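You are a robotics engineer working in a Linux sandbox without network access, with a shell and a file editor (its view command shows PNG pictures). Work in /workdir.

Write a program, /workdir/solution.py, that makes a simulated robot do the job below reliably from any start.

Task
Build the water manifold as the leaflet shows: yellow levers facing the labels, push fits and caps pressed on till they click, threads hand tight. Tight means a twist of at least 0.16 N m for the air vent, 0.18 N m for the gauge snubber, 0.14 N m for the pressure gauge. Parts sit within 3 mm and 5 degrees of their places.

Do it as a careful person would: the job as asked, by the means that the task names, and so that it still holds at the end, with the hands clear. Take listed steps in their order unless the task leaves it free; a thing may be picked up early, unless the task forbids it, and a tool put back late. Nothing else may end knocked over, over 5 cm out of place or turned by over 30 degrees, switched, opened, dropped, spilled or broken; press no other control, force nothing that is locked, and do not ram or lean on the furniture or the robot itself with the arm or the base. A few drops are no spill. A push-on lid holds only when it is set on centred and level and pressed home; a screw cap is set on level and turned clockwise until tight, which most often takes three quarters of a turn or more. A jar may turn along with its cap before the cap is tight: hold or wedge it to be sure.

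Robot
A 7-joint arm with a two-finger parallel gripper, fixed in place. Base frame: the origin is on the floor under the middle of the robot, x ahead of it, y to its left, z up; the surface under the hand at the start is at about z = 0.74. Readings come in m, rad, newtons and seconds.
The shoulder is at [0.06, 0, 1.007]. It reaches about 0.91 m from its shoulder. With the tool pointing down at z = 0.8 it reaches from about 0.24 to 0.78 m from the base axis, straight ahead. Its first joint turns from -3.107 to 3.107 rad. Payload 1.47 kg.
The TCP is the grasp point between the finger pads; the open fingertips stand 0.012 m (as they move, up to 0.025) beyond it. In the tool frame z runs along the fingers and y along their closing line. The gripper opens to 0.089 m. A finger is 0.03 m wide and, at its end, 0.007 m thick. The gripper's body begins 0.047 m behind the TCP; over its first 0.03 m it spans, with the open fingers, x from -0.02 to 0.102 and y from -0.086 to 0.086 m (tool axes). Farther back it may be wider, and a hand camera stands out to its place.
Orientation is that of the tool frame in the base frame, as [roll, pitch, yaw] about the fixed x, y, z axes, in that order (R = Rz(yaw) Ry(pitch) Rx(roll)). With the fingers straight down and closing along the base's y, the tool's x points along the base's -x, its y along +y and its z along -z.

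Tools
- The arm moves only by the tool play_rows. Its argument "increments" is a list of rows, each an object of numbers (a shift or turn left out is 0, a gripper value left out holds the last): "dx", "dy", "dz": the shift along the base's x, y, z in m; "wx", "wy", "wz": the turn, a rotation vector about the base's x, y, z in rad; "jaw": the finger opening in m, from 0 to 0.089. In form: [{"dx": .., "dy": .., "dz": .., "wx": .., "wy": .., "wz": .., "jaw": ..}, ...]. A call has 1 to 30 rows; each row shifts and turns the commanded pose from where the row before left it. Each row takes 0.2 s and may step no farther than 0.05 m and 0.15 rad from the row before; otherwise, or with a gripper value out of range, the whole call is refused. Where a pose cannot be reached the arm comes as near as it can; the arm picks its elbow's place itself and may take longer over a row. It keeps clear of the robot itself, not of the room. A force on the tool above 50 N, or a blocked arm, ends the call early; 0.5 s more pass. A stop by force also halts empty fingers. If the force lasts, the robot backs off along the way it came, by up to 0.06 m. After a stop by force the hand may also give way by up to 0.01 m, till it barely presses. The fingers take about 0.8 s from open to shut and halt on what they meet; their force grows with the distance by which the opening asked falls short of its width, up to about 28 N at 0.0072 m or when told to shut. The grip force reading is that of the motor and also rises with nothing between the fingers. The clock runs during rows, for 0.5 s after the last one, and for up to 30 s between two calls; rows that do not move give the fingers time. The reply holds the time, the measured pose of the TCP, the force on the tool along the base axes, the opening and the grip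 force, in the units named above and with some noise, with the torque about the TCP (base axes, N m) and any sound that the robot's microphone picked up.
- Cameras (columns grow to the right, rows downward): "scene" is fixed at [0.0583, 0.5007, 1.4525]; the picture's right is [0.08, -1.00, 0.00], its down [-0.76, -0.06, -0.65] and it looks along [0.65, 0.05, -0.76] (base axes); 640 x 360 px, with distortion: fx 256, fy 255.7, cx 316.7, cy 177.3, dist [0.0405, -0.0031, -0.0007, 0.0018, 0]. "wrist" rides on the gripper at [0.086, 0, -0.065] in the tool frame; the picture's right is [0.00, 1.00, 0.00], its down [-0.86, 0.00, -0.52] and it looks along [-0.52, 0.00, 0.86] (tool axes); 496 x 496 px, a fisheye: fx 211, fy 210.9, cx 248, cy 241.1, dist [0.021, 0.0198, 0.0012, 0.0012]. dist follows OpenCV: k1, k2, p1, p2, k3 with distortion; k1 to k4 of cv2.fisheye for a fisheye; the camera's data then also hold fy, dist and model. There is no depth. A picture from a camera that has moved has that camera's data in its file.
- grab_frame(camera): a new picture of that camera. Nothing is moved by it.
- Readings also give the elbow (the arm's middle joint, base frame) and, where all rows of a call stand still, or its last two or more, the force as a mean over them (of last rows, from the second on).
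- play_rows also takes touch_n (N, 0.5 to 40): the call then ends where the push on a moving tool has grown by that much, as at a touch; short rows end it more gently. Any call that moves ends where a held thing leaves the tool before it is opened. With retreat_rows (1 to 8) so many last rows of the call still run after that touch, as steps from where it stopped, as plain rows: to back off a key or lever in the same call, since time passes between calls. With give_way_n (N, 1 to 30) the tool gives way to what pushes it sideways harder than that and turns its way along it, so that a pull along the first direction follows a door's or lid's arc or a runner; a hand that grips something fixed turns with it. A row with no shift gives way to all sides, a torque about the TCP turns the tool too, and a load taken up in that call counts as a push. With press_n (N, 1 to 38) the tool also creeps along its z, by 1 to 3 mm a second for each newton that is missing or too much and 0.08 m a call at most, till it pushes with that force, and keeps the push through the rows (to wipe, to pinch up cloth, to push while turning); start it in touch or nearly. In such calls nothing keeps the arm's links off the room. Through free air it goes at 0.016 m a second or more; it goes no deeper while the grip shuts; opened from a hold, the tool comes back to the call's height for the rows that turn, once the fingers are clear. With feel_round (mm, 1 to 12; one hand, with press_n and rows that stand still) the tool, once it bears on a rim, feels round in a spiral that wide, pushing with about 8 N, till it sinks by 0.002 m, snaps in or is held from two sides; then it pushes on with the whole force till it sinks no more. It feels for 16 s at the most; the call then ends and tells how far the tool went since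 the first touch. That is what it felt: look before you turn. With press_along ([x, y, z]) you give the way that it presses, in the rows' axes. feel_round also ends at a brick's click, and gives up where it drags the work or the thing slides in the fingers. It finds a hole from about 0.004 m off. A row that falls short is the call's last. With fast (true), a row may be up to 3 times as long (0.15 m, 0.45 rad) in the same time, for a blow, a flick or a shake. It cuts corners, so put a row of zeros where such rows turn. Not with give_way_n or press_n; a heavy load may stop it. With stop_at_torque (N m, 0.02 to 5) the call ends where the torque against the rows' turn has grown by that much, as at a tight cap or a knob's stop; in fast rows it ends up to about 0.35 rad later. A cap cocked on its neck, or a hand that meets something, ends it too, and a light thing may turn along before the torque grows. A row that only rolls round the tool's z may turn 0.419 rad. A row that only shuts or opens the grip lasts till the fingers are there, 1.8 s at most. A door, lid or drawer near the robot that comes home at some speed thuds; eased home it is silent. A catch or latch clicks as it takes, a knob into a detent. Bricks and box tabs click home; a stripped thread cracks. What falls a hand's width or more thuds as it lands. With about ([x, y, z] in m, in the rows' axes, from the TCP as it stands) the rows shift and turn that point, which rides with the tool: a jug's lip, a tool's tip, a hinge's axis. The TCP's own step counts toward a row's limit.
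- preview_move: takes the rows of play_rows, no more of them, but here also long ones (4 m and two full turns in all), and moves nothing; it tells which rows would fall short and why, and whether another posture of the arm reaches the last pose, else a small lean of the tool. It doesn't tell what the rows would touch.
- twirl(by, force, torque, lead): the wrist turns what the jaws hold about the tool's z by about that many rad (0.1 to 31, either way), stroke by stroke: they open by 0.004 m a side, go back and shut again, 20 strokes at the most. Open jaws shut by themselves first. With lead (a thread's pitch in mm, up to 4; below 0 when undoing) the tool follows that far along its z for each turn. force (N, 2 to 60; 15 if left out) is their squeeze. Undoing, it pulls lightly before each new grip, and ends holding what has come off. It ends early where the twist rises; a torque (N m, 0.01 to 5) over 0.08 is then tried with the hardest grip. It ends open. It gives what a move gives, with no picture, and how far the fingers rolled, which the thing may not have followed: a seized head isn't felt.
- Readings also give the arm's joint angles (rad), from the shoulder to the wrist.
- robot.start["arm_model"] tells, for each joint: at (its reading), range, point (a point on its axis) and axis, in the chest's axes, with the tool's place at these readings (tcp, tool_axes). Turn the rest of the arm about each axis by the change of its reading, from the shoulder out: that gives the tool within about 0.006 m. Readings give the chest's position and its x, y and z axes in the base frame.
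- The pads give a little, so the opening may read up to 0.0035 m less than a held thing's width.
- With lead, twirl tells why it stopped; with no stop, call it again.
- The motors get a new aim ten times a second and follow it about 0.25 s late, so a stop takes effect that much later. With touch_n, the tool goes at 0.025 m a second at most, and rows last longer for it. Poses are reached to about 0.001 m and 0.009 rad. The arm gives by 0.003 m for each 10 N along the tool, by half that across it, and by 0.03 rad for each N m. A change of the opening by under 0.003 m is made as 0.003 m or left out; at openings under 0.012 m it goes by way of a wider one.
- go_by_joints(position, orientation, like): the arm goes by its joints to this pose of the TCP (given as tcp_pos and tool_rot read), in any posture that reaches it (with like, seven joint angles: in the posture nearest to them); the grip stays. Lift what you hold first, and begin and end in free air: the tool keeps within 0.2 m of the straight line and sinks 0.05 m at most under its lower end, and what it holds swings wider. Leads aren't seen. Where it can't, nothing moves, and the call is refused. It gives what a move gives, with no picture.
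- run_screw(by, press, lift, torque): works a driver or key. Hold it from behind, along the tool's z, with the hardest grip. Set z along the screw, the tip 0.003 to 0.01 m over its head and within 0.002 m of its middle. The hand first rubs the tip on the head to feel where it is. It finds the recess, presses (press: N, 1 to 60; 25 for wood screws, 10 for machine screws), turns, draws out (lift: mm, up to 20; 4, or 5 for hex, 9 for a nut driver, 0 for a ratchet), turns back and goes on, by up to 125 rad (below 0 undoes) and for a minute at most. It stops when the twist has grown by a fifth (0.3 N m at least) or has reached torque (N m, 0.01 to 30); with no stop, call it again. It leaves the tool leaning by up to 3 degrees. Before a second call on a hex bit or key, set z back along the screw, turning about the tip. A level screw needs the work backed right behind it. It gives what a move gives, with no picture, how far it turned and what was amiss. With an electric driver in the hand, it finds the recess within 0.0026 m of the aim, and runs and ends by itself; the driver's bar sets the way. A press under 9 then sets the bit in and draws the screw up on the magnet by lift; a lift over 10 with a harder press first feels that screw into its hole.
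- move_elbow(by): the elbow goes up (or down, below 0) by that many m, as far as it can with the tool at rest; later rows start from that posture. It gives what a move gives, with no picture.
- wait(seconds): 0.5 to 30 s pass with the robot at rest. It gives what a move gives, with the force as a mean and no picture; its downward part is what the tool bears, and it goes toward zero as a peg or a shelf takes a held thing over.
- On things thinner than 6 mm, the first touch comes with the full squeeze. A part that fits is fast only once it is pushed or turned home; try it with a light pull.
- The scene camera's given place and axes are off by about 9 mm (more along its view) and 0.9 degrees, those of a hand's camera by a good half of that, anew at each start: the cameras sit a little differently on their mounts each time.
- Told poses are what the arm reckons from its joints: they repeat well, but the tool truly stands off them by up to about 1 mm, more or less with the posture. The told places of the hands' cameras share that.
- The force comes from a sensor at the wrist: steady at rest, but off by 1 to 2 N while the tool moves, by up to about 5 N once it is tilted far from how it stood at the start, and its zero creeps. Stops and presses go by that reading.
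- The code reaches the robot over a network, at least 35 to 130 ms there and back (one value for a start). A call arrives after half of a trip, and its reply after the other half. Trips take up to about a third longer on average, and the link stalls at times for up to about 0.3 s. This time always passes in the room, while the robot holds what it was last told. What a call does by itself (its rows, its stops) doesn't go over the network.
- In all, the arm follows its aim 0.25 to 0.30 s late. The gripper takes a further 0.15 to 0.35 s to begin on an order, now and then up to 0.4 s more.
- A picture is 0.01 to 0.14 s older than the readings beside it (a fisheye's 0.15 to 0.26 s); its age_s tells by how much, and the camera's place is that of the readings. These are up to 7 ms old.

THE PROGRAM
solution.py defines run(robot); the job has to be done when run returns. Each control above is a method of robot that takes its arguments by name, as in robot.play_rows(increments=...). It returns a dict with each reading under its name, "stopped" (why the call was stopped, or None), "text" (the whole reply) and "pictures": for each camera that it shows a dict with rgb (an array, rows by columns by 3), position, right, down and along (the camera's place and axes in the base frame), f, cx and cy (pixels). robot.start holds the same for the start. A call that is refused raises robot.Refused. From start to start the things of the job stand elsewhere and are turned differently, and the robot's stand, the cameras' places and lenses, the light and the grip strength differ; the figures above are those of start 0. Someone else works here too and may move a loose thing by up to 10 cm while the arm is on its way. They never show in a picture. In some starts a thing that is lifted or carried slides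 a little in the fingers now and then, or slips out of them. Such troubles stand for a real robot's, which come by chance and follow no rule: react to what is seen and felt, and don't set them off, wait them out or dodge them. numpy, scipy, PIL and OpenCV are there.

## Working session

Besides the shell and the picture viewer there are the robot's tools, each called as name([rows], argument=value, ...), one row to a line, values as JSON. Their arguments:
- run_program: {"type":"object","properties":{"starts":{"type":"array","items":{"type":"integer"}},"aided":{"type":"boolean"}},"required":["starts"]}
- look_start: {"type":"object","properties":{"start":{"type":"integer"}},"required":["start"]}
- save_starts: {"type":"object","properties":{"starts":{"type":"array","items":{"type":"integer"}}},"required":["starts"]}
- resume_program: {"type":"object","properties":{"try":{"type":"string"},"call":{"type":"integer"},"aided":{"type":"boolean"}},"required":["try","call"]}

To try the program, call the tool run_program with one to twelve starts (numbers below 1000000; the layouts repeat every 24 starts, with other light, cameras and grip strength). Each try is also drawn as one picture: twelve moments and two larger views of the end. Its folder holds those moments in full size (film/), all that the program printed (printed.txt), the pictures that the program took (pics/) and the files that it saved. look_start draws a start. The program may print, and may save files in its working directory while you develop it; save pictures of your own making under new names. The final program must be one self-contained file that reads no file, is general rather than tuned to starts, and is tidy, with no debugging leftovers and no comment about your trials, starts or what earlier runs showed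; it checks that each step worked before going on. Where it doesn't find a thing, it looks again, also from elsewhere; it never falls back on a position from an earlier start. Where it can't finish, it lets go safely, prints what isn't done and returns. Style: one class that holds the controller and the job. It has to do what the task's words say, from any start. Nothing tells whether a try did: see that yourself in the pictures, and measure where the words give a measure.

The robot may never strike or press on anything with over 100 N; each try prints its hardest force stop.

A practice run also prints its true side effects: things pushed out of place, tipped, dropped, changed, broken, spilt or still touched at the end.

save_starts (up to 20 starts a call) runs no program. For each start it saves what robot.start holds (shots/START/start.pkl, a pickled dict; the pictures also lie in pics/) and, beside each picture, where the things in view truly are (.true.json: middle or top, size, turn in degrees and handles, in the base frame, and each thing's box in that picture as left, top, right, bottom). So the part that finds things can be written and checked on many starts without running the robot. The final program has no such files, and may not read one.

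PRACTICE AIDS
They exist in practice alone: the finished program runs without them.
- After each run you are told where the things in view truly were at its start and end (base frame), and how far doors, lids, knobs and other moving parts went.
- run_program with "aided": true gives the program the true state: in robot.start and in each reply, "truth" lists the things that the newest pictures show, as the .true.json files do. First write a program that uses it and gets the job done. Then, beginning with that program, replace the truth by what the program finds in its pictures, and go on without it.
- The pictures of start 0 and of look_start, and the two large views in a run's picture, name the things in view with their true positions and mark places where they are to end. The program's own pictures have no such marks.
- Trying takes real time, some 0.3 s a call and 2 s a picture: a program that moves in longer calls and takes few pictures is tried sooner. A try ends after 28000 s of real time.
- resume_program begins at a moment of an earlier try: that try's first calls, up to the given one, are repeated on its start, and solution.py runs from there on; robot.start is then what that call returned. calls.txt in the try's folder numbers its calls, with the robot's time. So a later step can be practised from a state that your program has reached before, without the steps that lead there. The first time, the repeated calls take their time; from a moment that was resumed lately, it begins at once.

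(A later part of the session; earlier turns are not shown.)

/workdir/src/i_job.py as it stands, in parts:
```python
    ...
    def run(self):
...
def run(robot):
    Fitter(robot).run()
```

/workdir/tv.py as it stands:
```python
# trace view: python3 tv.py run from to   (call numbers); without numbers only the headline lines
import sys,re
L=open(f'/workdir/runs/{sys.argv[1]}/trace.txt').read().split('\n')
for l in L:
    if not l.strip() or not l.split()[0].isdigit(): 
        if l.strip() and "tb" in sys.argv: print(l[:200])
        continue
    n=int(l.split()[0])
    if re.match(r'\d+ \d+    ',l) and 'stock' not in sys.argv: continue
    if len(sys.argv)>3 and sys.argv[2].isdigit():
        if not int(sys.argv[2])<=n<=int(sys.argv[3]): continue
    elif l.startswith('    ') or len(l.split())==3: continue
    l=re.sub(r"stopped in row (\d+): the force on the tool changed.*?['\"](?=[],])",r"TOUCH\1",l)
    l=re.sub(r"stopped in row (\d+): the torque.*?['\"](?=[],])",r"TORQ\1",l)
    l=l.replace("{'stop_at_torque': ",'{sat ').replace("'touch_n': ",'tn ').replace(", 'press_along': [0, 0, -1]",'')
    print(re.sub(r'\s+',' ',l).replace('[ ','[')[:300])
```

run_program(starts=[120,121,122,123,124,125], aided=true)

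```text
start 120: the program ran to its end; ended at 4309 s after 2250 calls; force stops 0; side effects: none; picture: runs/025_start120/film.png
truly, at the start (base frame, m): label bar middle [0.658, 0.283, 0.747], turned -45.0 degrees; push-fit valve middle [0.297, 0.456, 0.77], turned -46.0 degrees; red riser middle [0.374, 0.474, 0.799], turned -42.0 degrees; test cap middle [0.459, 0.269, 0.75], turned 43.0 degrees; push-fit valve middle [0.327, 0.422, 0.77], turned -53.0 degrees; red riser middle [0.445, 0.41, 0.799], turned -42.0 degrees; test cap middle [0.488, 0.21, 0.75], turned 125.0 degrees; push-fit valve middle [0.377, 0.354, 0.77], turned 97.0 degrees; blue riser middle [0.338, 0.506, 0.799], turned -42.0 degrees; test cap middle [0.545, 0.122, 0.75], turned -48.0 degrees; push-fit valve middle [0.254, 0.413, 0.77], turned 166.0 degrees; blue riser middle [0.481, 0.378, 0.799], turned -42.0 degrees; test cap middle [0.518, 0.256, 0.75], turned 143.0 degrees; push-fit valve middle [0.379, 0.569, 0.77], turned -97.0 degrees; blue riser middle [0.409, 0.442, 0.799], turned -42.0 degrees; test cap middle [0.598, 0.249, 0.75], turned -119.0 degrees
truly, at the end (base frame, m): label bar middle [0.623, 0.446, 0.865], turned -45.0 degrees; push-fit valve middle [0.619, 0.443, 0.828], turned -45.0 degrees; red riser middle [0.552, 0.517, 0.889], turned 169.0 degrees; test cap middle [0.552, 0.517, 0.935], turned 52.0 degrees; push-fit valve middle [0.584, 0.477, 0.828], turned -45.0 degrees; red riser middle [0.587, 0.481, 0.889], turned 41.0 degrees; test cap middle [0.587, 0.481, 0.935], turned 155.0 degrees; push-fit valve middle [0.548, 0.513, 0.828], turned -44.0 degrees; blue riser middle [0.657, 0.41, 0.889], turned 27.0 degrees; test cap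 middle [0.693, 0.375, 0.935], turned 130.0 degrees; push-fit valve middle [0.69, 0.372, 0.828], turned -45.0 degrees; blue riser middle [0.693, 0.375, 0.889], turned -162.0 degrees; test cap middle [0.623, 0.448, 0.935], turned 180.0 degrees; push-fit valve middle [0.654, 0.407, 0.828], turned -44.0 degrees; blue riser middle [0.623, 0.447, 0.889], turned -34.0 degrees; test cap middle [0.657, 0.411, 0.935], turned -128.0 degrees
Trouble with the gauge snubber: dropped the gauge snubber.
Trouble with the red riser: dropped the red riser.
Trouble with the blue riser: dropped the blue riser.
Trouble with the blue riser: the spot isn't free.
Trouble with the blue riser: dropped the blue riser.
Trouble with the blue riser: dropped the blue riser.
Trouble with the test cap: dropped the test cap.
Trouble with the test cap: dropped the test cap.
The manifold is built.
real 5183 s

start 121: the program ran to its end; ended at 4007 s after 1991 calls; force stops 0; side effects: none; picture: runs/025_start121/film.png
truly, at the start (base frame, m): label bar middle [0.535, 0.194, 0.747], turned -45.0 degrees; push-fit valve middle [0.13, 0.375, 0.77], turned -73.0 degrees; red riser middle [0.218, 0.423, 0.799], turned -44.0 degrees; test cap middle [0.458, 0.161, 0.75], turned 89.0 degrees; push-fit valve middle [0.395, 0.347, 0.77], turned -168.0 degrees; red riser middle [0.287, 0.357, 0.799], turned -44.0 degrees; test cap middle [0.379, 0.115, 0.75], turned -103.0 degrees; push-fit valve middle [0.39, 0.254, 0.77], turned 171.0 degrees; blue riser middle [0.183, 0.457, 0.799], turned -44.0 degrees; test cap middle [0.694, 0.244, 0.75], turned -175.0 degrees; push-fit valve middle [0.294, 0.26, 0.77], turned 3.0 degrees; blue riser middle [0.322, 0.323, 0.799], turned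 -44.0 degrees; test cap middle [0.357, 0.169, 0.75], turned -135.0 degrees; push-fit valve middle [0.291, 0.536, 0.77], turned 53.0 degrees; blue riser middle [0.252, 0.39, 0.799], turned -44.0 degrees; test cap middle [0.498, 0.126, 0.75], turned 84.0 degrees
truly, at the end (base frame, m): label bar middle [0.535, 0.192, 0.747], turned -44.0 degrees; push-fit valve middle [0.442, 0.407, 0.828], turned -46.0 degrees; red riser middle [0.411, 0.446, 0.889], turned -115.0 degrees; test cap middle [0.458, 0.161, 0.75], turned 89.0 degrees; push-fit valve middle [0.477, 0.372, 0.828], turned -46.0 degrees; red riser middle [0.446, 0.41, 0.889], turned 33.0 degrees; test cap middle [0.355, 0.097, 0.75], turned -116.0 degrees; push-fit valve middle [0.513, 0.336, 0.828], turned -44.0 degrees; blue riser middle [0.481, 0.375, 0.889], turned -61.0 degrees; test cap middle [0.694, 0.244, 0.75], turned -175.0 degrees; push-fit valve middle [0.407, 0.442, 0.828], turned -44.0 degrees; blue riser middle [0.455, 0.47, 0.749], turned 12.0 degrees; test cap middle [0.351, 0.16, 0.75], turned -167.0 degrees; push-fit valve middle [0.548, 0.301, 0.828], turned -44.0 degrees; blue riser middle [0.516, 0.34, 0.889], turned -45.0 degrees; test cap middle [0.498, 0.126, 0.75], turned 84.0 degrees
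Trouble with the gauge snubber: dropped the gauge snubber.
Trouble with the air vent: dropped the air vent.
Trouble with the valve: the valve isn't between the fingers.
Trouble with the valve: dropped the valve.
Trouble with the red riser: dropped the red riser.
Trouble with the blue riser: dropped the blue riser.
Trouble with the blue riser: there is no blue riser within grasp.
Trouble with the blue riser: there is no blue riser within grasp.
Trouble with the blue riser: there is no blue riser within grasp.
Trouble with the blue riser: there is no blue riser within grasp.
Trouble with the blue riser: there is no blue riser within grasp.
Trouble with the blue riser: there is no blue riser within grasp.
Stopped: the blue riser couldn't be fitted. Not done: blue riser, label bar, test cap, test cap, test cap, test cap, test cap.
real 4737 s

start 122: the program ran to its end; ended at 5468 s after 2840 calls; force stops 0; side effects: none; picture: runs/025_start122/film.png
truly, at the start (base frame, m): label bar middle [0.515, 0.515, 0.747], turned 0.0 degrees; push-fit valve middle [0.348, 0.389, 0.77], turned -171.0 degrees; red riser middle [0.186, 0.474, 0.799], turned 1.0 degrees; test cap middle [0.432, 0.332, 0.75], turned 180.0 degrees; push-fit valve middle [0.181, 0.763, 0.77], turned -122.0 degrees; red riser middle [0.282, 0.476, 0.799], turned 1.0 degrees; test cap middle [0.207, 0.541, 0.75], turned 101.0 degrees; push-fit valve middle [0.262, 0.385, 0.77], turned -166.0 degrees; blue riser middle [0.138, 0.472, 0.799], turned 1.0 degrees; test cap middle [0.468, 0.398, 0.75], turned 98.0 degrees; push-fit valve middle [0.079, 0.4, 0.77], turned -49.0 degrees; blue riser middle [0.33, 0.477, 0.799], turned 1.0 degrees; test cap middle [0.646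, 0.378, 0.75], turned -42.0 degrees; push-fit valve middle [0.34, 0.54, 0.77], turned 39.0 degrees; blue riser middle [0.234, 0.475, 0.799], turned 1.0 degrees; test cap middle [0.512, 0.337, 0.75], turned 65.0 degrees
truly, at the end (base frame, m): label bar middle [0.427, 0.539, 0.747], turned -5.0 degrees; push-fit valve middle [0.375, 0.6, 0.828], turned 0.0 degrees; red riser middle [0.274, 0.605, 0.889], turned -64.0 degrees; test cap middle [0.432, 0.332, 0.75], turned 180.0 degrees; push-fit valve middle [0.475, 0.6, 0.828], turned -1.0 degrees; red riser middle [0.325, 0.605, 0.889], turned 84.0 degrees; test cap middle [0.207, 0.541, 0.75], turned 101.0 degrees; push-fit valve middle [0.425, 0.6, 0.828], turned -2.0 degrees; blue riser middle [0.425, 0.605, 0.889], turned -59.0 degrees; test cap middle [0.468, 0.398, 0.75], turned 98.0 degrees; push-fit valve middle [0.325, 0.6, 0.828], turned 1.0 degrees; blue riser middle [0.375, 0.605, 0.889], turned -71.0 degrees; test cap middle [0.674, 0.381, 0.75], turned -54.0 degrees; push-fit valve middle [0.275, 0.6, 0.828], turned 0.0 degrees; blue riser middle [0.474, 0.605, 0.889], turned -43.0 degrees; test cap middle [0.512, 0.337, 0.75], turned 65.0 degrees
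Trouble with the pressure gauge: the pressure gauge isn't between the fingers.
Trouble with the pressure gauge: the hand met something on its way to the pressure gauge.
Trouble with the pressure gauge: the arm doesn't get to its goal.
Trouble with the air vent: dropped the air vent.
Trouble with the air vent: the hand met something on its way to the air vent.
Trouble with the vent cap: dropped the vent cap.
Trouble with the label bar: dropped the label bar.
Trouble with the label bar: the label bar isn't between the fingers.
Trouble with the label bar: there is no label bar within grasp.
Trouble with the label bar: there is no label bar within grasp.
Trouble with the label bar: there is no label bar within grasp.
Trouble with the label bar: there is no label bar within grasp.
Stopped: the label bar couldn't be fitted. Not done: label bar, test cap, test cap, test cap, test cap, test cap.
real 6961 s

start 123: the program did not end by itself; ended at 1096 s after 499 calls; force stops 0; side effects: none; picture: runs/025_start123/film.png
truly, at the start (base frame, m): label bar middle [0.524, 0.229, 0.747], turned -41.0 degrees; push-fit valve middle [0.371, 0.401, 0.77], turned -6.0 degrees; red riser middle [0.249, 0.403, 0.799], turned -42.0 degrees; test cap middle [0.197, 0.369, 0.75], turned 133.0 degrees; push-fit valve middle [0.295, 0.543, 0.77], turned -146.0 degrees; red riser middle [0.32, 0.339, 0.799], turned -42.0 degrees; test cap middle [0.196, 0.297, 0.75], turned -22.0 degrees; push-fit valve middle [0.325, 0.205, 0.77], turned 11.0 degrees; blue riser middle [0.213, 0.435, 0.799], turned -42.0 degrees; test cap middle [0.363, 0.089, 0.75], turned -71.0 degrees; push-fit valve middle [0.367, 0.153, 0.77], turned 54.0 degrees; blue riser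 middle [0.356, 0.307, 0.799], turned -42.0 degrees; test cap middle [0.41, 0.059, 0.75], turned 131.0 degrees; push-fit valve middle [0.383, 0.234, 0.77], turned -17.0 degrees; blue riser middle [0.284, 0.371, 0.799], turned -42.0 degrees; test cap middle [0.498, 0.142, 0.75], turned 62.0 degrees
truly, at the end (base frame, m): label bar middle [0.524, 0.229, 0.747], turned -41.0 degrees; push-fit valve middle [0.377, 0.402, 0.77], turned -19.0 degrees; red riser middle [0.286, 0.313, 0.799], turned -57.0 degrees; test cap middle [0.197, 0.369, 0.75], turned 133.0 degrees; push-fit valve middle [0.295, 0.543, 0.77], turned -146.0 degrees; red riser middle [0.37, 0.267, 0.799], turned -28.0 degrees; test cap middle [0.196, 0.297, 0.75], turned -22.0 degrees; push-fit valve middle [0.325, 0.205, 0.77], turned 11.0 degrees; blue riser middle [0.244, 0.339, 0.799], turned -18.0 degrees; test cap middle [0.363, 0.089, 0.75], turned -71.0 degrees; push-fit valve middle [0.367, 0.153, 0.77], turned 54.0 degrees; blue riser middle [0.413, 0.237, 0.799], turned -18.0 degrees; test cap middle [0.41, 0.059, 0.75], turned 131.0 degrees; push-fit valve middle [0.369, 0.214, 0.77], turned -41.0 degrees; blue riser middle [0.321, 0.28, 0.799], turned -41.0 degrees; test cap middle [0.5, 0.141, 0.75], turned 61.0 degrees
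Trouble with the air vent: dropped the air vent.
Trouble with the air vent: the valve isn't where it was.

start 124: the program ran to its end; ended at 5324 s after 2755 calls; force stops 0; side effects: none; picture: runs/025_start124/film.png
truly, at the start (base frame, m): label bar middle [0.554, 0.369, 0.747], turned 131.0 degrees; push-fit valve middle [0.205, 0.546, 0.77], turned 165.0 degrees; red riser middle [0.274, 0.589, 0.799], turned -45.0 degrees; test cap middle [0.338, 0.395, 0.75], turned 67.0 degrees; push-fit valve middle [0.454, 0.719, 0.77], turned -151.0 degrees; red riser middle [0.342, 0.521, 0.799], turned -45.0 degrees; test cap middle [0.449, 0.479, 0.75], turned -47.0 degrees; push-fit valve middle [0.176, 0.493, 0.77], turned 38.0 degrees; blue riser middle [0.24, 0.623, 0.799], turned -45.0 degrees; test cap middle [0.409, 0.54, 0.75], turned 121.0 degrees; push-fit valve middle [0.288, 0.448, 0.77], turned 58.0 degrees; blue riser middle [0.375, 0.487, 0.799], turned -45.0 degrees; test cap middle [0.495, 0.347, 0.75], turned -27.0 degrees; push-fit valve middle [0.32, 0.686, 0.77], turned -65.0 degrees; blue riser middle [0.308, 0.555, 0.799], turned -45.0 degrees; test cap middle [0.494, 0.28, 0.75], turned -40.0 degrees
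truly, at the end (base frame, m): label bar middle [0.515, 0.554, 0.865], turned -45.0 degrees; push-fit valve middle [0.584, 0.478, 0.828], turned -45.0 degrees; red riser middle [0.446, 0.622, 0.889], turned 162.0 degrees; test cap middle [0.481, 0.588, 0.935], turned 74.0 degrees; push-fit valve middle [0.442, 0.619, 0.828], turned -44.0 degrees; red riser middle [0.481, 0.588, 0.889], turned 42.0 degrees; test cap middle [0.552, 0.517, 0.935], turned -61.0 degrees; push-fit valve middle [0.513, 0.548, 0.828], turned -44.0 degrees; blue riser middle [0.516, 0.552, 0.889], turned -60.0 degrees; test cap middle [0.832, 0.178, 0.753], turned -5.0 degrees; push-fit valve middle [0.548, 0.513, 0.828], turned -44.0 degrees; blue riser middle [0.587, 0.481, 0.889], turned -45.0 degrees; test cap middle [0.446, 0.623, 0.935], turned -5.0 degrees; push-fit valve middle [0.478, 0.584, 0.828], turned -45.0 degrees; blue riser middle [0.552, 0.516, 0.889], turned -51.0 degrees; test cap middle [0.516, 0.552, 0.935], turned -4.0 degrees
Trouble with the gauge snubber: dropped the gauge snubber.
Trouble with the pressure gauge: dropped the pressure gauge.
Trouble with the air vent: dropped the air vent.
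Trouble with the air vent: the arm doesn't get to its goal.
Trouble with the air vent: the arm doesn't get to its goal.
Trouble with the vent cap: dropped the vent cap.
Trouble with the red riser: dropped the red riser.
Trouble with the red riser: dropped the red riser.
Trouble with the red riser: the arm doesn't get to its goal.
Trouble with the test cap: dropped the test cap.
Trouble with the test cap: there is no test cap within grasp.
Trouble with the test cap: there is no test cap within grasp.
Trouble with the test cap: there is no test cap within grasp.
Trouble with the test cap: there is no test cap within grasp.
Trouble with the test cap: there is no test cap within grasp.
Stopped: the test cap couldn't be fitted. Not done: test cap.
real 5560 s

start 125: the program ran to its end; ended at 3340 s after 1695 calls; force stops 0; side effects: none; picture: runs/025_start125/film.png
truly, at the start (base frame, m): label bar middle [0.546, 0.276, 0.747], turned -43.0 degrees; push-fit valve middle [0.407, 0.278, 0.77], turned -5.0 degrees; red riser middle [0.247, 0.477, 0.799], turned -44.0 degrees; test cap middle [0.341, 0.466, 0.75], turned -40.0 degrees; push-fit valve middle [0.31, 0.507, 0.77], turned -140.0 degrees; red riser middle [0.316, 0.411, 0.799], turned -44.0 degrees; test cap middle [0.23, 0.333, 0.75], turned -139.0 degrees; push-fit valve middle [0.436, 0.656, 0.77], turned -172.0 degrees; blue riser middle [0.212, 0.51, 0.799], turned -44.0 degrees; test cap middle [0.4, 0.144, 0.75], turned 164.0 degrees; push-fit valve middle [0.197, 0.374, 0.77], turned 20.0 degrees; blue riser middle [0.351, 0.378, 0.799], turned -44.0 degrees; test cap middle [0.352, 0.24, 0.75], turned 162.0 degrees; push-fit valve middle [0.436, 0.572, 0.77],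 turned -47.0 degrees; blue riser middle [0.282, 0.444, 0.799], turned -44.0 degrees; test cap middle [0.561, 0.147, 0.75], turned 165.0 degrees
truly, at the end (base frame, m): label bar middle [0.482, 0.446, 0.865], turned -45.0 degrees; push-fit valve middle [0.442, 0.478, 0.828], turned -45.0 degrees; red riser middle [0.41, 0.517, 0.889], turned 151.0 degrees; test cap middle [0.516, 0.41, 0.935], turned -153.0 degrees; push-fit valve middle [0.513, 0.407, 0.828], turned -44.0 degrees; red riser middle [0.445, 0.481, 0.889], turned -104.0 degrees; push-fit valve middle [0.548, 0.372, 0.828], turned -44.0 degrees; blue riser middle [0.516, 0.41, 0.889], turned -59.0 degrees; test cap middle [0.41, 0.517, 0.935], turned -166.0 degrees; push-fit valve middle [0.407, 0.513, 0.828], turned -44.0 degrees; blue riser middle [0.481, 0.446, 0.889], turned -175.0 degrees; test cap middle [0.445, 0.481, 0.935], turned -156.0 degrees; push-fit valve middle [0.477, 0.443, 0.828], turned -46.0 degrees; blue riser middle [0.552, 0.375, 0.889], turned -44.0 degrees; test cap middle [0.481, 0.447, 0.935], turned -158.0 degrees; air vent middle [0.366, 0.56, 0.83], turned 88.0 degrees
Trouble with the pressure gauge: dropped the pressure gauge.
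Trouble with the red riser: dropped the red riser.
Trouble with the blue riser: dropped the blue riser.
Trouble with the label bar: dropped the label bar.
Trouble with the test cap: dropped the test cap.
Trouble with the test cap: there is no test cap within grasp.
Trouble with the test cap: there is no test cap within grasp.
Trouble with the test cap: there is no test cap within grasp.
Trouble with the test cap: there is no test cap within grasp.
Trouble with the test cap: there is no test cap within grasp.
Trouble with the test cap: there is no test cap within grasp.
Stopped: the test cap couldn't be fitted. Not done: test cap.
real 3712 s
```

```bash
cd /workdir; cat > tw.py <<'EOF'
# recovery headlines: python3 tw.py run [from to]
import sys,re,subprocess
out=subprocess.run(['python3','tv.py',sys.argv[1]],capture_output=True,text=True).stdout.split('\n')
on=False
for l in out:
    if not l: continue
    if len(sys.argv)>3 and not int(sys.argv[2])<=int(l.split()[0])<=int(sys.argv[3]): continue
    if 'DROP' in l or 'TROUBLE' in l: on=True
    if 'AGAIN' in l or 'DROP' in l or 'TROUBLE' in l or 'PINCH' in l or on and ('MOVE' in l or 'ENTERED' in l): print(re.sub(r'\.\d(?=[ \]])','',l).replace("missing {} ",'')[:230])
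    if 'ENTERED' in l: on=False
EOF
python3 tw.py 025_start120; echo; python3 tw.py 025_start121
```

```text
56 124 DROP 9 12 gauge snubber [141. -20 86] yaw 64 tilt 0.1
58 128 TROUBLE in enter dropped the gauge snubber
124 260 AGAIN 133s ['label bar [137 -108. 0. ] yaw 7 tilt 0 0.34', 'gauge snubber [66 -63 14] yaw 86 tilt 77 0.15']
124 260 MOVE gauge snubber [66 -63 14] yaw 86 tilt 77 > [119 -239 14] tilt 90 lean 0 head -4 cost 4 PINCH end -13 w 29
196 410 AGAIN 146s ['gauge snubber [113 -234 14] yaw 59 tilt 90 0.18']
196 410 MOVE gauge snubber [113 -234 14] yaw 59 tilt 90 > [128. -224. 0.] tilt 0 lean -30 head -31 cost 5 PINCH end 60 w 29
269 570 AGAIN 216s ['gauge snubber [125 -224 0. ] yaw 44 tilt 0 0.15']
269 570 MOVE gauge snubber [125 -224 0. ] yaw 44 tilt 0 > [165. -0. 58.] tilt 0 lean 25 head -30 cost 2 h 4 ahead 0 flat 0
282 596 ENTERED calls 6 [-1 -1 -5]
668 1323 DROP 2 14 red riser [-198 -155 72] yaw 44 tilt 0.0
670 1326 TROUBLE in enter dropped the red riser
805 1586 AGAIN 621s ['red riser [-176. -50 8] yaw 167 tilt 90 0.21']
805 1586 MOVE red riser [-176. -50 8] yaw 167 tilt 90 > [-122 -249 8] tilt 90 lean 0 head 78 cost 3 PINCH end 0 w 18
955 1892 AGAIN 475s missing {'blue riser': 1} ['red riser [-122 -249 8] yaw 165 tilt 90 0.31']
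955 1892 MOVE red riser [-122 -249 8] yaw 165 tilt 90 > [-103. 0. 98.] tilt 0 lean -30 head 76 cost 7 PINCH end 60 w 18
986 1934 ENTERED calls 25 [-0 -0 -17]
1045 2014 DROP 2 12 blue riser [-151 -153 71] yaw 44 tilt 0.0
1047 2017 TROUBLE in enter dropped the blue riser
1180 2278 AGAIN 458s missing {'blue riser': 1} ['blue riser [-103. -41 7] yaw -77 tilt 70 0.23']
1180 2278 MOVE blue riser [-103. -41 7] yaw -77 tilt 70 > [-55 -249 12] tilt 90 lean 0 head -168 cost 6 PINCH end -20 w 18
1194 2316 TROUBLE in put_down the spot isn't free
1279 2495 AGAIN 302s ['blue riser [-104 -39 7] yaw -79 tilt 70 0.23', 'blue riser [-249 -159 9] yaw 39 tilt 11 0.13']
1279 2495 MOVE blue riser [-104 -39 7] yaw -79 tilt 70 > [-146 -309 12] tilt 90 lean 0 head -168 cost 5 PINCH end -19 w 18
1365 2674 AGAIN 177s ['blue riser [-149 -310. 8] yaw 103 tilt 90 0.20', 'blue riser [-249 -159 9] yaw 38 tilt 11 0.14']
1365 2674 MOVE blue riser [-149 -310. 8] yaw 103 tilt 90 > [-3. 0. 98.] tilt 0 lean -23 head 13 cost 7 PINCH end 67 w 18
1386 2707 ENTERED calls 16 [0 -0 -18]
1402 2728 MOVE blue riser [-249 -159 9] yaw 38 tilt 11 > [-207 -272 14. ] tilt 90 lean 53 head -39 cost 4 PINCH end -25 w 17
1477 2876 AGAIN 165s ['blue riser [-207 -273. 8] yaw 135 tilt 90 0.32']
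1477 2876 MOVE blue riser [-207 -273. 8] yaw 135 tilt 90 > [47. -0. 98.] tilt 0 lean -23 head 45 cost 7 PINCH end 67 w 18
1483 2899 DROP 11 20 blue riser [-104 -110 113] yaw 100 tilt 38.4
1485 2902 TROUBLE in enter dropped the blue riser
1549 3028 AGAIN 180s ['blue riser [-88 -89 6] yaw 82 tilt 57 0.17']
1549 3028 MOVE blue riser [-88 -89 6] yaw 82 tilt 57 > [-173 -210 8] tilt 90 lean -23 head 172 cost 3 PINCH end 9 w 18
1620 3179 AGAIN 150s ['blue riser [-174 -211 8] yaw -75 tilt 90 0.21']
1620 3179 MOVE blue riser [-174 -211 8] yaw -75 tilt 90 > [47. -0. 98.] tilt 0 lean 60 head 14 cost 7 PINCH end -30 w 18
1641 3223 ENTERED calls 16 [1. 0 -17]
1678 3282 DROP 3 12 blue riser [-37 -124 98] yaw 47 tilt 0.1
1680 3286 TROUBLE in enter dropped the blue riser
1744 3413 AGAIN 165s ['blue riser [-22 -107. 8] yaw 9 tilt 90 0.18']
1744 3413 MOVE blue riser [-22 -107. 8] yaw 9 tilt 90 > [-52. -323. 8] tilt 90 lean 0 head -80 cost 5 PINCH end 0 w 18
1817 3572 AGAIN 179s ['blue riser [-50 -323 8] yaw 90 tilt 90 0.19']
1817 3572 MOVE blue riser [-50 -323 8] yaw 90 tilt 90 > [97. 0. 98.] tilt 0 lean -23 head 0 cost 7 PINCH end 67 w 18
1837 3608 ENTERED calls 15 [0 -0 -18]
1888 3691 DROP 1 18 test cap [170 -283 49] yaw 44 tilt 0.0
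1890 3694 TROUBLE in enter dropped the test cap
1954 3820 AGAIN 99s ['test cap [154 -185 0. ] yaw 44 tilt 0 0.23']
1954 3820 MOVE test cap [6 -239 0. ] yaw 44 tilt 0 > [-103. 0. 184] tilt 0 lean 25 head -8 cost 0 h 4 ahead 0 flat 0
1975 3850 ENTERED calls 14 [0 -0 -14. ]
2083 3987 DROP 2 11 test cap [154 -185 97] yaw 44 tilt 0.1
2085 3990 TROUBLE in enter dropped the test cap
2151 4122 AGAIN 109s ['test cap [41 -283 12] yaw -45 tilt 90 0.29']
2151 4122 MOVE test cap [41 -283 12] yaw -45 tilt 90 > [44. -260. 5] tilt 0 lean -23 head 44 cost 10 PINCH end 67 w 24
2225 4272 AGAIN 93s ['test cap [41 -259 0. ] yaw 44 tilt 0 0.23']
2225 4272 MOVE test cap [41 -259 0. ] yaw 44 tilt 0 > [97. 0. 184] tilt 0 lean 25 head -15 cost 0 h 4 ahead 0 flat 0
2238 4295 ENTERED calls 6 [-0 -0 -14]

58 133 DROP 3 19 gauge snubber [-171 -89 71] yaw 45 tilt 0.0
60 136 TROUBLE in enter dropped the gauge snubber
128 277 AGAIN 142s ['gauge snubber [-84 -65 0. ] yaw 45 tilt 0 0.16']
128 277 MOVE gauge snubber [-84 -65 0. ] yaw 45 tilt 0 > [165. 0. 58.] tilt 0 lean 25 head 75 cost 8 h 11 ahead 0 flat 0
145 310 ENTERED calls 10 [-0 0 -5]
220 548 DROP 2 15 air vent [-103 63 72] yaw 45 tilt 0.0
222 550 TROUBLE in enter dropped the air vent
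288 682 AGAIN 234s ['air vent [-113 66 17] yaw 165 tilt 86 0.13']
288 682 MOVE air vent [-113 66 17] yaw 165 tilt 86 > [236. -224. 0.] tilt 0 lean -23 head 74 cost 5 PINCH end 64 w 37
361 842 AGAIN 162s ['air vent [238. -224 0. ] yaw 0 tilt 0 0.11']
361 842 MOVE air vent [238. -224 0. ] yaw 0 tilt 0 > [-165. 0. 59.] tilt 0 lean 25 head -38 cost 0 h 25 ahead 0 flat 0
378 876 ENTERED calls 10 [0 -0 -5]
473 1070 TROUBLE in enter the valve isn't between the fingers
696 1529 AGAIN 802s missing {'test cap': 1} ['valve [165 -269 13] yaw 79 tilt 90 0.22', 'test cap [57 -243 0. ] yaw -180 tilt 0 0.19', 'blue riser [-78 -154 8. ] yaw 45 tilt 0 0.11', 'red riser [-125 -152 8. ] yaw 45 tilt 0 0.08',
696 1529 MOVE valve [165 -269 13] yaw 79 tilt 90 > [236. -212. 0.] tilt 0 lean -30 head 80 cost 8 PINCH end 60 w 34
830 1802 AGAIN 312s ['test cap [104 -286 0. ] yaw 0 tilt 0 0.21', 'valve [235 -212 0. ] yaw -91 tilt 0 0.15', 'blue riser [-77. -153 8. ] yaw 45 tilt 0 0.11', 'blue riser [-268 -152 8. ] yaw 45 tilt 0 0.12', 'red riser [-220 -152 
830 1802 MOVE valve [235 -212 0. ] yaw -91 tilt 0 > [-53. -0. 58.] tilt 0 lean 25 head -91 cost 3 h 34 ahead 0 flat 0
850 1836 ENTERED calls 10 [1 0 -6]
887 1897 DROP 8 24 valve [19 -113 71] yaw -105 tilt 0.2
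889 1899 TROUBLE in enter dropped the valve
957 2036 AGAIN 157s ['label bar [164 -91 0. ] yaw 0 tilt 0 0.33', 'valve [-4 -70 13] yaw 101 tilt 90 0.14']
957 2036 MOVE valve [-40 -83 0. ] yaw -122 tilt 0 > [236. -212. 0.] tilt 0 lean 25 head 57 cost 4 h 34 ahead 0 flat 0
975 2081 MOVE valve [-4 -70 13] yaw 101 tilt 90 > [27 -156 14] tilt 90 lean 38 head 12 cost 6 PINCH end 38 w 59
1065 2264 AGAIN 180s ['valve [29 -157 13] yaw 74 tilt 90 0.18', 'valve [237 -214 0. ] yaw 0 tilt 0 0.14']
1065 2264 MOVE valve [29 -157 13] yaw 74 tilt 90 > [56. -164. 0.] tilt 0 lean 60 head 75 cost 7 PINCH end -30 w 36
1139 2420 AGAIN 146s ['valve [57. -164 0. ] yaw 44 tilt 0 0.13']
1139 2420 MOVE valve [237 -214 0. ] yaw 0 tilt 0 > [-3. 0. 58.] tilt 0 lean 25 head 0 cost 3 h 34 ahead 0 flat 0
1157 2450 ENTERED calls 11 [-0 1. -5]
1308 2652 DROP 2 11 red riser [-126 -152 71] yaw 45 tilt 0.1
1310 2654 TROUBLE in enter dropped the red riser
1374 2778 AGAIN 244s ['red riser [-100 -125 8] yaw 38 tilt 90 0.18']
1374 2778 MOVE red riser [-100 -125 8] yaw 38 tilt 90 > [8. -89. 8] tilt 90 lean 0 head 129 cost 3 PINCH end 0 w 18
1451 2938 AGAIN 172s ['red riser [4 -90 8] yaw -90 tilt 90 0.19']
1451 2938 MOVE red riser [4 -90 8] yaw -90 tilt 90 > [-53. -0. 98.] tilt 0 lean 60 head -0 cost 7 PINCH end -30 w 18
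1462 2969 ENTERED calls 6 [0 -0 -17]
1521 3051 DROP 7 12 blue riser [-2 -47 201] yaw 49 tilt 0.3
1523 3054 TROUBLE in enter dropped the blue riser
1601 3203 AGAIN 173s ['blue riser [-139 54 8] yaw -6 tilt 90 0.16']
1601 3203 MOVE blue riser [-173 -152 8. ] yaw 45 tilt 0 > [47. -0. 98.] tilt 0 lean 25 head 15 cost 0 h 50 ahead 0 flat 0
1631 3253 ENTERED calls 6 [0 -0 -18]
1644 3266 TROUBLE in next_move there is no blue riser within grasp
1712 3404 AGAIN 194s ['blue riser [-139 53 8] yaw -5 tilt 90 0.15']
1712 3404 TROUBLE in next_move there is no blue riser within grasp
1780 3548 AGAIN 153s ['blue riser [-139 54 8] yaw -6 tilt 90 0.16']
1780 3548 TROUBLE in next_move there is no blue riser within grasp
1848 3695 AGAIN 164s ['blue riser [-139 54 8] yaw -6 tilt 90 0.15']
1848 3695 TROUBLE in next_move there is no blue riser within grasp
1916 3843 AGAIN 173s ['blue riser [-139 54. 8] yaw -5 tilt 90 0.16']
1916 3843 TROUBLE in next_move there is no blue riser within grasp
1984 3986 AGAIN 133s ['blue riser [-139 53 8] yaw -5 tilt 90 0.16']
1984 3986 TROUBLE in next_move there is no blue riser within grasp
1984 3986 TROUBLE in fit the blue riser couldn't be fitted
```

```bash
cd /workdir; for k in 122 123; do python3 tw.py 025_start$k | grep -v "TROUBLE in enter dropped" | awk '!s[substr($0,index($0,$3),45)]++'; echo; done
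```

```text
107 252 TROUBLE in enter the pressure gauge isn't between the fingers
183 401 AGAIN 195s ['test cap [296 -223 0. ] yaw -180 tilt 0 0.16', 'pressure gauge [303 -262 36. ] yaw -180 tilt 180 0.14']
183 401 MOVE pressure gauge [303 -262 36. ] yaw -180 tilt 180 > [229 -264 24] tilt 90 lean 67 head -45 cost 12 PINCH end -23 w 49
256 558 AGAIN 211s ['pressure gauge [230 -261 24] yaw 165 tilt 90 0.17']
256 558 MOVE pressure gauge [230 -261 24] yaw 165 tilt 90 > [212. -260. 0.] tilt 0 lean 60 head -105 cost 6 PINCH end -30 w 49
259 576 TROUBLE in pick the hand met something on its way to the pressure gauge
326 714 AGAIN 149s ['pressure gauge [230 -261 24] yaw 165 tilt 90 0.17']
346 767 TROUBLE in put_down the arm doesn't get to its goal
467 988 AGAIN 517s missing {'blue riser': 1} ['pressure gauge [231 -260 24] yaw 165 tilt 90 0.18']
467 988 MOVE pressure gauge [231 -260 24] yaw 165 tilt 90 > [212. -260. 0.] tilt 0 lean 60 head -104 cost 6 PINCH end -30 w 49
583 1234 AGAIN 518s missing {'blue riser': 1} ['pressure gauge [211 -259 0. ] yaw 0 tilt 0 0.21']
583 1234 MOVE pressure gauge [211 -259 0. ] yaw 0 tilt 0 > [165. 0. 84.] tilt 0 lean 25 head -60 cost 3 h 12 ahead 0 flat 0
601 1289 ENTERED calls 11 [-0 -0 -5]
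652 1442 DROP 4 13 air vent [-209 -197 109] yaw 7 tilt 0.2
777 1654 AGAIN 390s missing {'blue riser': 1} ['air vent [-176 -169 18] yaw -5 tilt 90 0.15', 'red riser [-193 -133 9] yaw -0 tilt 12 0.08']
777 1654 MOVE air vent [-176 -169 18] yaw -5 tilt 90 > [16 -136 18] tilt 90 lean 0 head -5 cost 5 PINCH end 0 w 62
875 1868 AGAIN 249s ['air vent [30 -126. 18] yaw -57 tilt 90 0.10', 'blue riser [-46. -130 9] yaw -0 tilt 13 0.10', 'red riser [-193 -133 9] yaw 0 tilt 12 0.09']
875 1868 MOVE air vent [30 -126. 18] yaw -57 tilt 90 > [32. -164. 0.] tilt 0 lean 60 head 33 cost 4 PINCH end -30 w 37
970 2061 AGAIN 259s ['air vent [22 -183 18] yaw -64 tilt 90 0.20', 'blue riser [-45 -130 9] yaw 0 tilt 13 0.10', 'red riser [-193 -133 9] yaw -0 tilt 12 0.09']
970 2061 MOVE air vent [22 -183 18] yaw -64 tilt 90 > [164. -200. 0.] tilt 0 lean -23 head -154 cost 7 PINCH end 67 w 37
1073 2274 AGAIN 354s ['air vent [164 -198 0. ] yaw 0 tilt 0 0.11', 'blue riser [-46 -130. 9] yaw 1 tilt 13 0.10', 'red riser [-193 -133 9] yaw -0 tilt 12 0.09']
1073 2274 MOVE air vent [164 -198 0. ] yaw 0 tilt 0 > [-165. 0. 59.] tilt 0 lean 25 head -52 cost 0 h 25 ahead 0 flat 0
1087 2303 ENTERED calls 7 [0 -0 -5]
1120 2415 DROP 5 14 vent cap [44 -114 72] yaw 3 tilt 0.1
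1212 2584 AGAIN 210s ['blue riser [-45 -130 9] yaw -1 tilt 13 0.10', 'vent cap [-5 -56 8] yaw 65 tilt 90 0.12', 'red riser [-193 -133 9] yaw -4 tilt 12 0.08']
1212 2584 MOVE valve [-40 -61 0. ] yaw 39 tilt 0 > [32. -164. 0.] tilt 0 lean 25 head -141 cost 4 h 34 ahead 0 flat 0
1230 2630 MOVE vent cap [-5 -56 8] yaw 65 tilt 90 > [156 -195 8] tilt 90 lean 0 head -25 cost 5 PINCH end 0 w 17
1348 2854 AGAIN 286s ['label bar [133 -88 0. ] yaw -0 tilt 0 0.30', 'valve [32. -164 0. ] yaw -11 tilt 0 0.13', 'vent cap [148 -195 8] yaw 136 tilt 90 0.14', 'blue riser [-45 -130 9] yaw -2 tilt 13 0.10', 'red riser [-193 -133 9] 
1348 2854 MOVE vent cap [148 -195 8] yaw 136 tilt 90 > [164. -212. 8] tilt 0 lean 67 head 46 cost 13 PINCH end -23 w 17
1450 3054 AGAIN 204s ['vent cap [170 -211 8] yaw -1 tilt 90 0.18', 'blue riser [-45 -130. 9] yaw -3 tilt 13 0.10', 'red riser [-193 -133 9] yaw -4 tilt 12 0.09']
1450 3054 MOVE vent cap [170 -211 8] yaw -1 tilt 90 > [206. -258 8] tilt 90 lean 0 head -91 cost 4 PINCH end 0 w 17
1549 3252 AGAIN 238s ['vent cap [198. -253 8] yaw 106 tilt 90 0.13', 'blue riser [-46. -130 9] yaw -4 tilt 13 0.10', 'red riser [-193 -133 9] yaw -6 tilt 12 0.08']
1549 3252 MOVE vent cap [198. -253 8] yaw 106 tilt 90 > [152. -212. 8] tilt 0 lean 67 head 17 cost 13 PINCH end -23 w 17
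1648 3449 AGAIN 225s ['vent cap [157 -211 8] yaw -2 tilt 90 0.19', 'blue riser [-46. -130 9] yaw -5 tilt 13 0.09', 'red riser [-194. -132 9] yaw -9 tilt 12 0.08']
1648 3449 MOVE vent cap [157 -211 8] yaw -2 tilt 90 > [180 -219 8] tilt 90 lean 0 head -92 cost 3 PINCH end 0 w 17
1748 3647 AGAIN 224s ['vent cap [170 -218 8] yaw 136 tilt 90 0.14', 'blue riser [-46. -130 9] yaw -4 tilt 13 0.10', 'red riser [-194 -133 9] yaw -10 tilt 12 0.08']
1748 3647 MOVE vent cap [170 -218 8] yaw 136 tilt 90 > [152. -212. 10] tilt 0 lean 60 head 46 cost 14 PINCH end -30 w 17
1846 3840 AGAIN 192s ['vent cap [157 -208 8] yaw -164 tilt 90 0.18', 'blue riser [-46 -130 9] yaw 152 tilt 13 0.10', 'red riser [-193 -134. 9] yaw -11 tilt 12 0.08']
1846 3840 MOVE vent cap [157 -208 8] yaw -164 tilt 90 > [200. -260. 16] tilt 0 lean -23 head 105 cost 17 PINCH end 67 w 17
1948 4049 AGAIN 182s ['vent cap [199 -259 0. ] yaw -180 tilt 0 0.15', 'blue riser [-46 -130 9] yaw 152 tilt 13 0.10', 'red riser [-193 -132 9] yaw -10 tilt 12 0.08']
1948 4049 MOVE vent cap [199 -259 0. ] yaw -180 tilt 0 > [-165. 0. 113.] tilt 0 lean 25 head -52 cost 1 h 3 ahead 0 flat 0
1968 4082 ENTERED calls 13 [0 -0 -8]
2163 4353 MOVE red riser [-193 -132 9] yaw -10 tilt 12 > [-62 -198 15] tilt 90 lean -12 head 134 cost 7 PINCH end 66 w 17
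2269 4556 AGAIN 176s ['red riser [-63 -196 8] yaw -164 tilt 90 0.26', 'blue riser [-45 -130 9] yaw 153 tilt 13 0.10']
2269 4556 MOVE red riser [-63 -196 8] yaw -164 tilt 90 > [-103. -0. 98.] tilt 0 lean 67 head -74 cost 7 PINCH end -23 w 18
2340 4663 MOVE blue riser [-45 -130 9] yaw 153 tilt 13 > [-89 -213 14] tilt 90 lean 53 head 45 cost 4 PINCH end -23 w 18
2415 4808 AGAIN 142s ['blue riser [-90. -214 8] yaw 15 tilt 90 0.23']
2415 4808 MOVE blue riser [-90. -214 8] yaw 15 tilt 90 > [-3. 0. 98.] tilt 0 lean -30 head -75 cost 7 PINCH end 60 w 18
2545 5004 DROP 6 12 label bar [107 -68 196] yaw -0 tilt 0.4
2599 5087 AGAIN 67s ['label bar [61 -75 0. ] yaw 7 tilt 0 0.37']
2599 5087 MOVE label bar [61 -75 0. ] yaw 7 tilt 0 > [-88. -212. 0.] tilt 0 lean 0 head -83 cost 5 h 3 ahead 0 flat 1
2610 5111 TROUBLE in put_down the label bar isn't between the fingers
2664 5200 AGAIN 67s ['label bar [49 -66 0. ] yaw -5 tilt 0 0.33']
2664 5200 TROUBLE in next_move there is no label bar within grasp
2716 5286 AGAIN 56s []
2770 5373 AGAIN 63s []
2822 5456 AGAIN 57s []
2822 5456 TROUBLE in fit the label bar couldn't be fitted

149 403 DROP 6 18 air vent [-163 -38 87] yaw 22 tilt 0.4
333 780 AGAIN 742s missing {'red riser': 1, 'blue riser': 1} ['air vent [-131 -113 18] yaw 90 tilt 90 0.10', 'blue riser [87 -129 8. ] yaw 45 tilt 0 0.11']
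333 780 MOVE valve [-101 -56 0. ] yaw 39 tilt 0 > [-220. -140. 0.] tilt 0 lean 25 head 39 cost 3 h 43 ahead 0 flat 0
348 813 TROUBLE in pick the valve isn't where it was
```

```bash
cd /workdir; for k in 124 125; do python3 tw.py 025_start$k | grep -v "TROUBLE in enter dropped" | awk '!s[substr($0,index($0,$3),45)]++'; echo; done; tail -3 runs/025_start123/printed.txt; tail -2 runs/025_start123/trace.txt | cut -c1-200
```

```text
72 154 DROP 5 11 gauge snubber [84 -109. 72. ] yaw 59 tilt 0.1
140 290 AGAIN 145s ['gauge snubber [74. -66 14] yaw 69 tilt 79 0.16']
140 290 MOVE gauge snubber [74. -66 14] yaw 69 tilt 79 > [36 -181 14] tilt 90 lean 38 head -24 cost 7 PINCH end 27 w 29
216 440 AGAIN 155s ['gauge snubber [32 -183. 14] yaw 104 tilt 90 0.15']
216 440 MOVE gauge snubber [32 -183. 14] yaw 104 tilt 90 > [128. -260. 0.] tilt 0 lean -30 head 14 cost 10 PINCH end 60 w 29
294 602 AGAIN 195s ['gauge snubber [128 -260 0. ] yaw 0 tilt 0 0.14']
294 602 MOVE gauge snubber [128 -260 0. ] yaw 0 tilt 0 > [165. -0. 58.] tilt 0 lean 25 head -8 cost 1 h 4 ahead 0 flat 0
307 628 ENTERED calls 6 [-0 -0 -6]
350 750 DROP 10 19 pressure gauge [217 -100 72] yaw 97 tilt 0.5
430 915 AGAIN 227s ['pressure gauge [285 -4 9] yaw -42 tilt 53 0.25', 'test cap [214 -268 0. ] yaw -180 tilt 0 0.21']
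430 915 MOVE pressure gauge [285 -4 9] yaw -42 tilt 53 > [200. -188. 0.] tilt 0 lean -12 head -148 cost 4 PINCH end 41 w 48
501 1069 AGAIN 230s ['pressure gauge [199 -188 0. ] yaw 45 tilt 0 0.24']
501 1069 MOVE pressure gauge [199 -188 0. ] yaw 45 tilt 0 > [165. -0. 84.] tilt 0 lean 25 head -15 cost 0 h 12 ahead 0 flat 0
515 1103 ENTERED calls 7 [-0 -0 -5]
549 1222 DROP 9 13 air vent [-159 -17 85] yaw -0 tilt 0.2
627 1377 AGAIN 276s ['air vent [-173 -54. 18] yaw -100 tilt 90 0.20', 'valve [55 -235 0. ] yaw -2 tilt 0 0.13']
627 1377 MOVE air vent [-173 -54. 18] yaw -100 tilt 90 > [148 -205 18] tilt 90 lean 0 head -10 cost 1 PINCH end 0 w 37
701 1534 AGAIN 207s ['air vent [145 -205 18] yaw -107 tilt 90 0.13']
701 1534 MOVE air vent [145 -205 18] yaw -107 tilt 90 > [140. -236. 0.] tilt 0 lean 67 head -17 cost 4 PINCH end -23 w 37
729 1608 TROUBLE in put_down the arm doesn't get to its goal
807 1768 AGAIN 152s ['air vent [149 -207 18] yaw -107 tilt 90 0.12']
807 1768 MOVE air vent [149 -207 18] yaw -107 tilt 90 > [152. -236. 0.] tilt 0 lean 67 head -17 cost 4 PINCH end -23 w 37
912 1994 AGAIN 167s ['air vent [150 -206 18] yaw -108 tilt 90 0.14']
912 1994 MOVE air vent [150 -206 18] yaw -108 tilt 90 > [152. -236. 0.] tilt 0 lean 67 head -19 cost 4 PINCH end -23 w 37
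988 2159 AGAIN 110s ['air vent [151 -237. 0. ] yaw 45 tilt 0 0.12']
988 2159 MOVE air vent [151 -237. 0. ] yaw 45 tilt 0 > [-165. 0. 59.] tilt 0 lean 25 head -15 cost 1 h 25 ahead 0 flat 0
1005 2190 ENTERED calls 10 [-0 -0 -6]
1046 2319 DROP 8 10 vent cap [-165 0 152] yaw 60 tilt 0.3
1070 2349 MOVE valve [55 -235 0. ] yaw -2 tilt 0 > [-103. 0. 58.] tilt 0 lean 25 head -2 cost 1 h 34 ahead 0 flat 0
1088 2376 ENTERED calls 11 [0. -0 -5]
1277 2647 DROP 3 12 red riser [-192 -126 71] yaw 37 tilt 0.1
1343 2774 AGAIN 205s ['red riser [-173 -76 34] yaw -95 tilt 87 0.15']
1343 2774 MOVE red riser [-173 -76 34] yaw -95 tilt 87 > [-139 -249 8] tilt 90 lean 0 head 174 cost 7 PINCH end -2 w 18
1421 2936 AGAIN 218s ['red riser [-141 -249 8] yaw 150 tilt 90 0.25']
1421 2936 MOVE red riser [-141 -249 8] yaw 150 tilt 90 > [-103. 0. 98.] tilt 0 lean -23 head 60 cost 7 PINCH end 67 w 18
1443 2973 ENTERED calls 17 [-0 -0 -17]
1479 3030 DROP 2 12 red riser [-104 -144 72] yaw 45 tilt 0.0
1545 3159 AGAIN 142s ['red riser [-103 -129 29] yaw 0 tilt 0 0.13']
1545 3159 MOVE red riser [-103 -129 29] yaw 0 tilt 0 > [-161 -191 13] tilt 90 lean -23 head 120 cost 6 PINCH end 67 w 17
1623 3317 AGAIN 146s ['red riser [-162 -191 8] yaw -57 tilt 89 0.19']
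1623 3317 MOVE red riser [-162 -191 8] yaw -57 tilt 89 > [-53. -0. 98.] tilt 0 lean 67 head 29 cost 7 PINCH end -23 w 18
1640 3366 TROUBLE in enter the arm doesn't get to its goal
1721 3531 AGAIN 168s ['red riser [-159. -189 8] yaw -57 tilt 89 0.19']
1721 3531 MOVE red riser [-159. -189 8] yaw -57 tilt 89 > [-53. -0. 98.] tilt 0 lean 67 head 30 cost 7 PINCH end -23 w 18
1743 3569 ENTERED calls 14 [0 0 -3]
2025 3966 DROP 10 15 test cap [28 -25 221] yaw 7 tilt 0.4
2188 4272 AGAIN 271s missing {'test cap': 1} []
2188 4272 TROUBLE in next_move there is no test cap within grasp
2323 4531 AGAIN 237s missing {'test cap': 1} []
2460 4798 AGAIN 236s missing {'test cap': 1} []
2585 5043 AGAIN 192s missing {'test cap': 1} []
2720 5313 AGAIN 203s missing {'test cap': 1} []
2720 5313 TROUBLE in fit the test cap couldn't be fitted

103 254 DROP 7 13 pressure gauge [162 -79 71] yaw 74 tilt 0.3
195 437 AGAIN 263s ['test cap [40 -258 0. ] yaw 45 tilt 0 0.16', 'pressure gauge [44 -164 10. ] yaw 141 tilt 56 0.15', 'valve [56 -183 13] yaw -15 tilt 90 0.19']
195 437 MOVE pressure gauge [44 -164 10. ] yaw 141 tilt 56 > [128. -164. 0.] tilt 0 lean -12 head 56 cost 4 PINCH end 44 w 49
282 634 AGAIN 286s ['pressure gauge [127 -164 0. ] yaw 0 tilt 0 0.22', 'valve [56 -183 13] yaw -16 tilt 90 0.19']
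282 634 MOVE valve [56 -183 13] yaw -16 tilt 90 > [200. -200. 0.] tilt 0 lean 60 head -16 cost 6 PINCH end -30 w 36
361 798 AGAIN 177s ['valve [198 -201 0. ] yaw 41 tilt 0 0.15']
361 798 MOVE pressure gauge [127 -164 0. ] yaw 0 tilt 0 > [165. -0. 84.] tilt 0 lean 25 head -23 cost 0 h 12 ahead 0 flat 0
379 831 ENTERED calls 11 [-1. -0 -5]
696 1423 DROP 8 13 red riser [-138 -46. 135] yaw 0 tilt 0.2
764 1556 AGAIN 283s ['red riser [-99 -43 8] yaw -24 tilt 90 0.18']
764 1556 MOVE red riser [-99 -43 8] yaw -24 tilt 90 > [-103. 0. 98.] tilt 0 lean 60 head 65 cost 13 PINCH end -30 w 18
781 1598 ENTERED calls 6 [-0. 0 -18]
860 1712 DROP 5 9 blue riser [-23 -56 152] yaw 49 tilt 0.3
999 1984 AGAIN 359s ['blue riser [2 -89 8] yaw -167 tilt 90 0.17', 'test cap [-194 -103 0. ] yaw -180 tilt 0 0.09']
999 1984 MOVE blue riser [2 -89 8] yaw -167 tilt 90 > [31 -188 8] tilt 90 lean 0 head 103 cost 6 PINCH end 0 w 18
1076 2143 AGAIN 160s ['blue riser [30 -186 8] yaw 44 tilt 90 0.23']
1076 2143 MOVE blue riser [30 -186 8] yaw 44 tilt 90 > [-3. -0. 98.] tilt 0 lean -23 head -45 cost 7 PINCH end 67 w 18
1089 2170 ENTERED calls 8 [0 0. -18]
1213 2356 DROP 9 12 label bar [19 -26 217] yaw -0 tilt 0.1
1225 2375 MOVE test cap [153 -271. 0. ] yaw 45 tilt 0 > [-103. 0. 184] tilt 0 lean 25 head -23 cost 0 h 4 ahead 0 flat 0
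1238 2398 ENTERED calls 6 [0 -0 -14]
1255 2423 DROP 10 13 test cap [-64 -31 217] yaw 45 tilt 0.1
1323 2554 AGAIN 110s ['test cap [170 77 0. ] yaw 0 tilt 0 0.16']
1323 2554 MOVE test cap [40 -258 0. ] yaw 45 tilt 0 > [-53. -0. 184] tilt 0 lean 25 head -8 cost 0 h 4 ahead 0 flat 0
1336 2585 ENTERED calls 6 [-0 0 -14]
1415 2714 TROUBLE in next_move there is no test cap within grasp
1469 2831 AGAIN 51s []
1523 2951 AGAIN 56s []
1577 3069 AGAIN 54s []
1631 3186 AGAIN 50s []
1685 3301 AGAIN 45s []
1685 3301 TROUBLE in fit the test cap couldn't be fitted

Trouble with the air vent: dropped the air vent.
Trouble with the air vent: the valve isn't where it was.
    494 1091.2 7  tcp [-81.5  32.5 154.2] e [0.4 0.4 0.3] F [0.1 0.  0. ] T 0.05 g 88.4 j3 0.5 
    497 1095.1 8  tcp [-212.9   55.6  168.6] e [0.4 0.2 0.6] F [-0.3 -0.3  0.4] T 0.06 g 88.4 j3 0.2 
```

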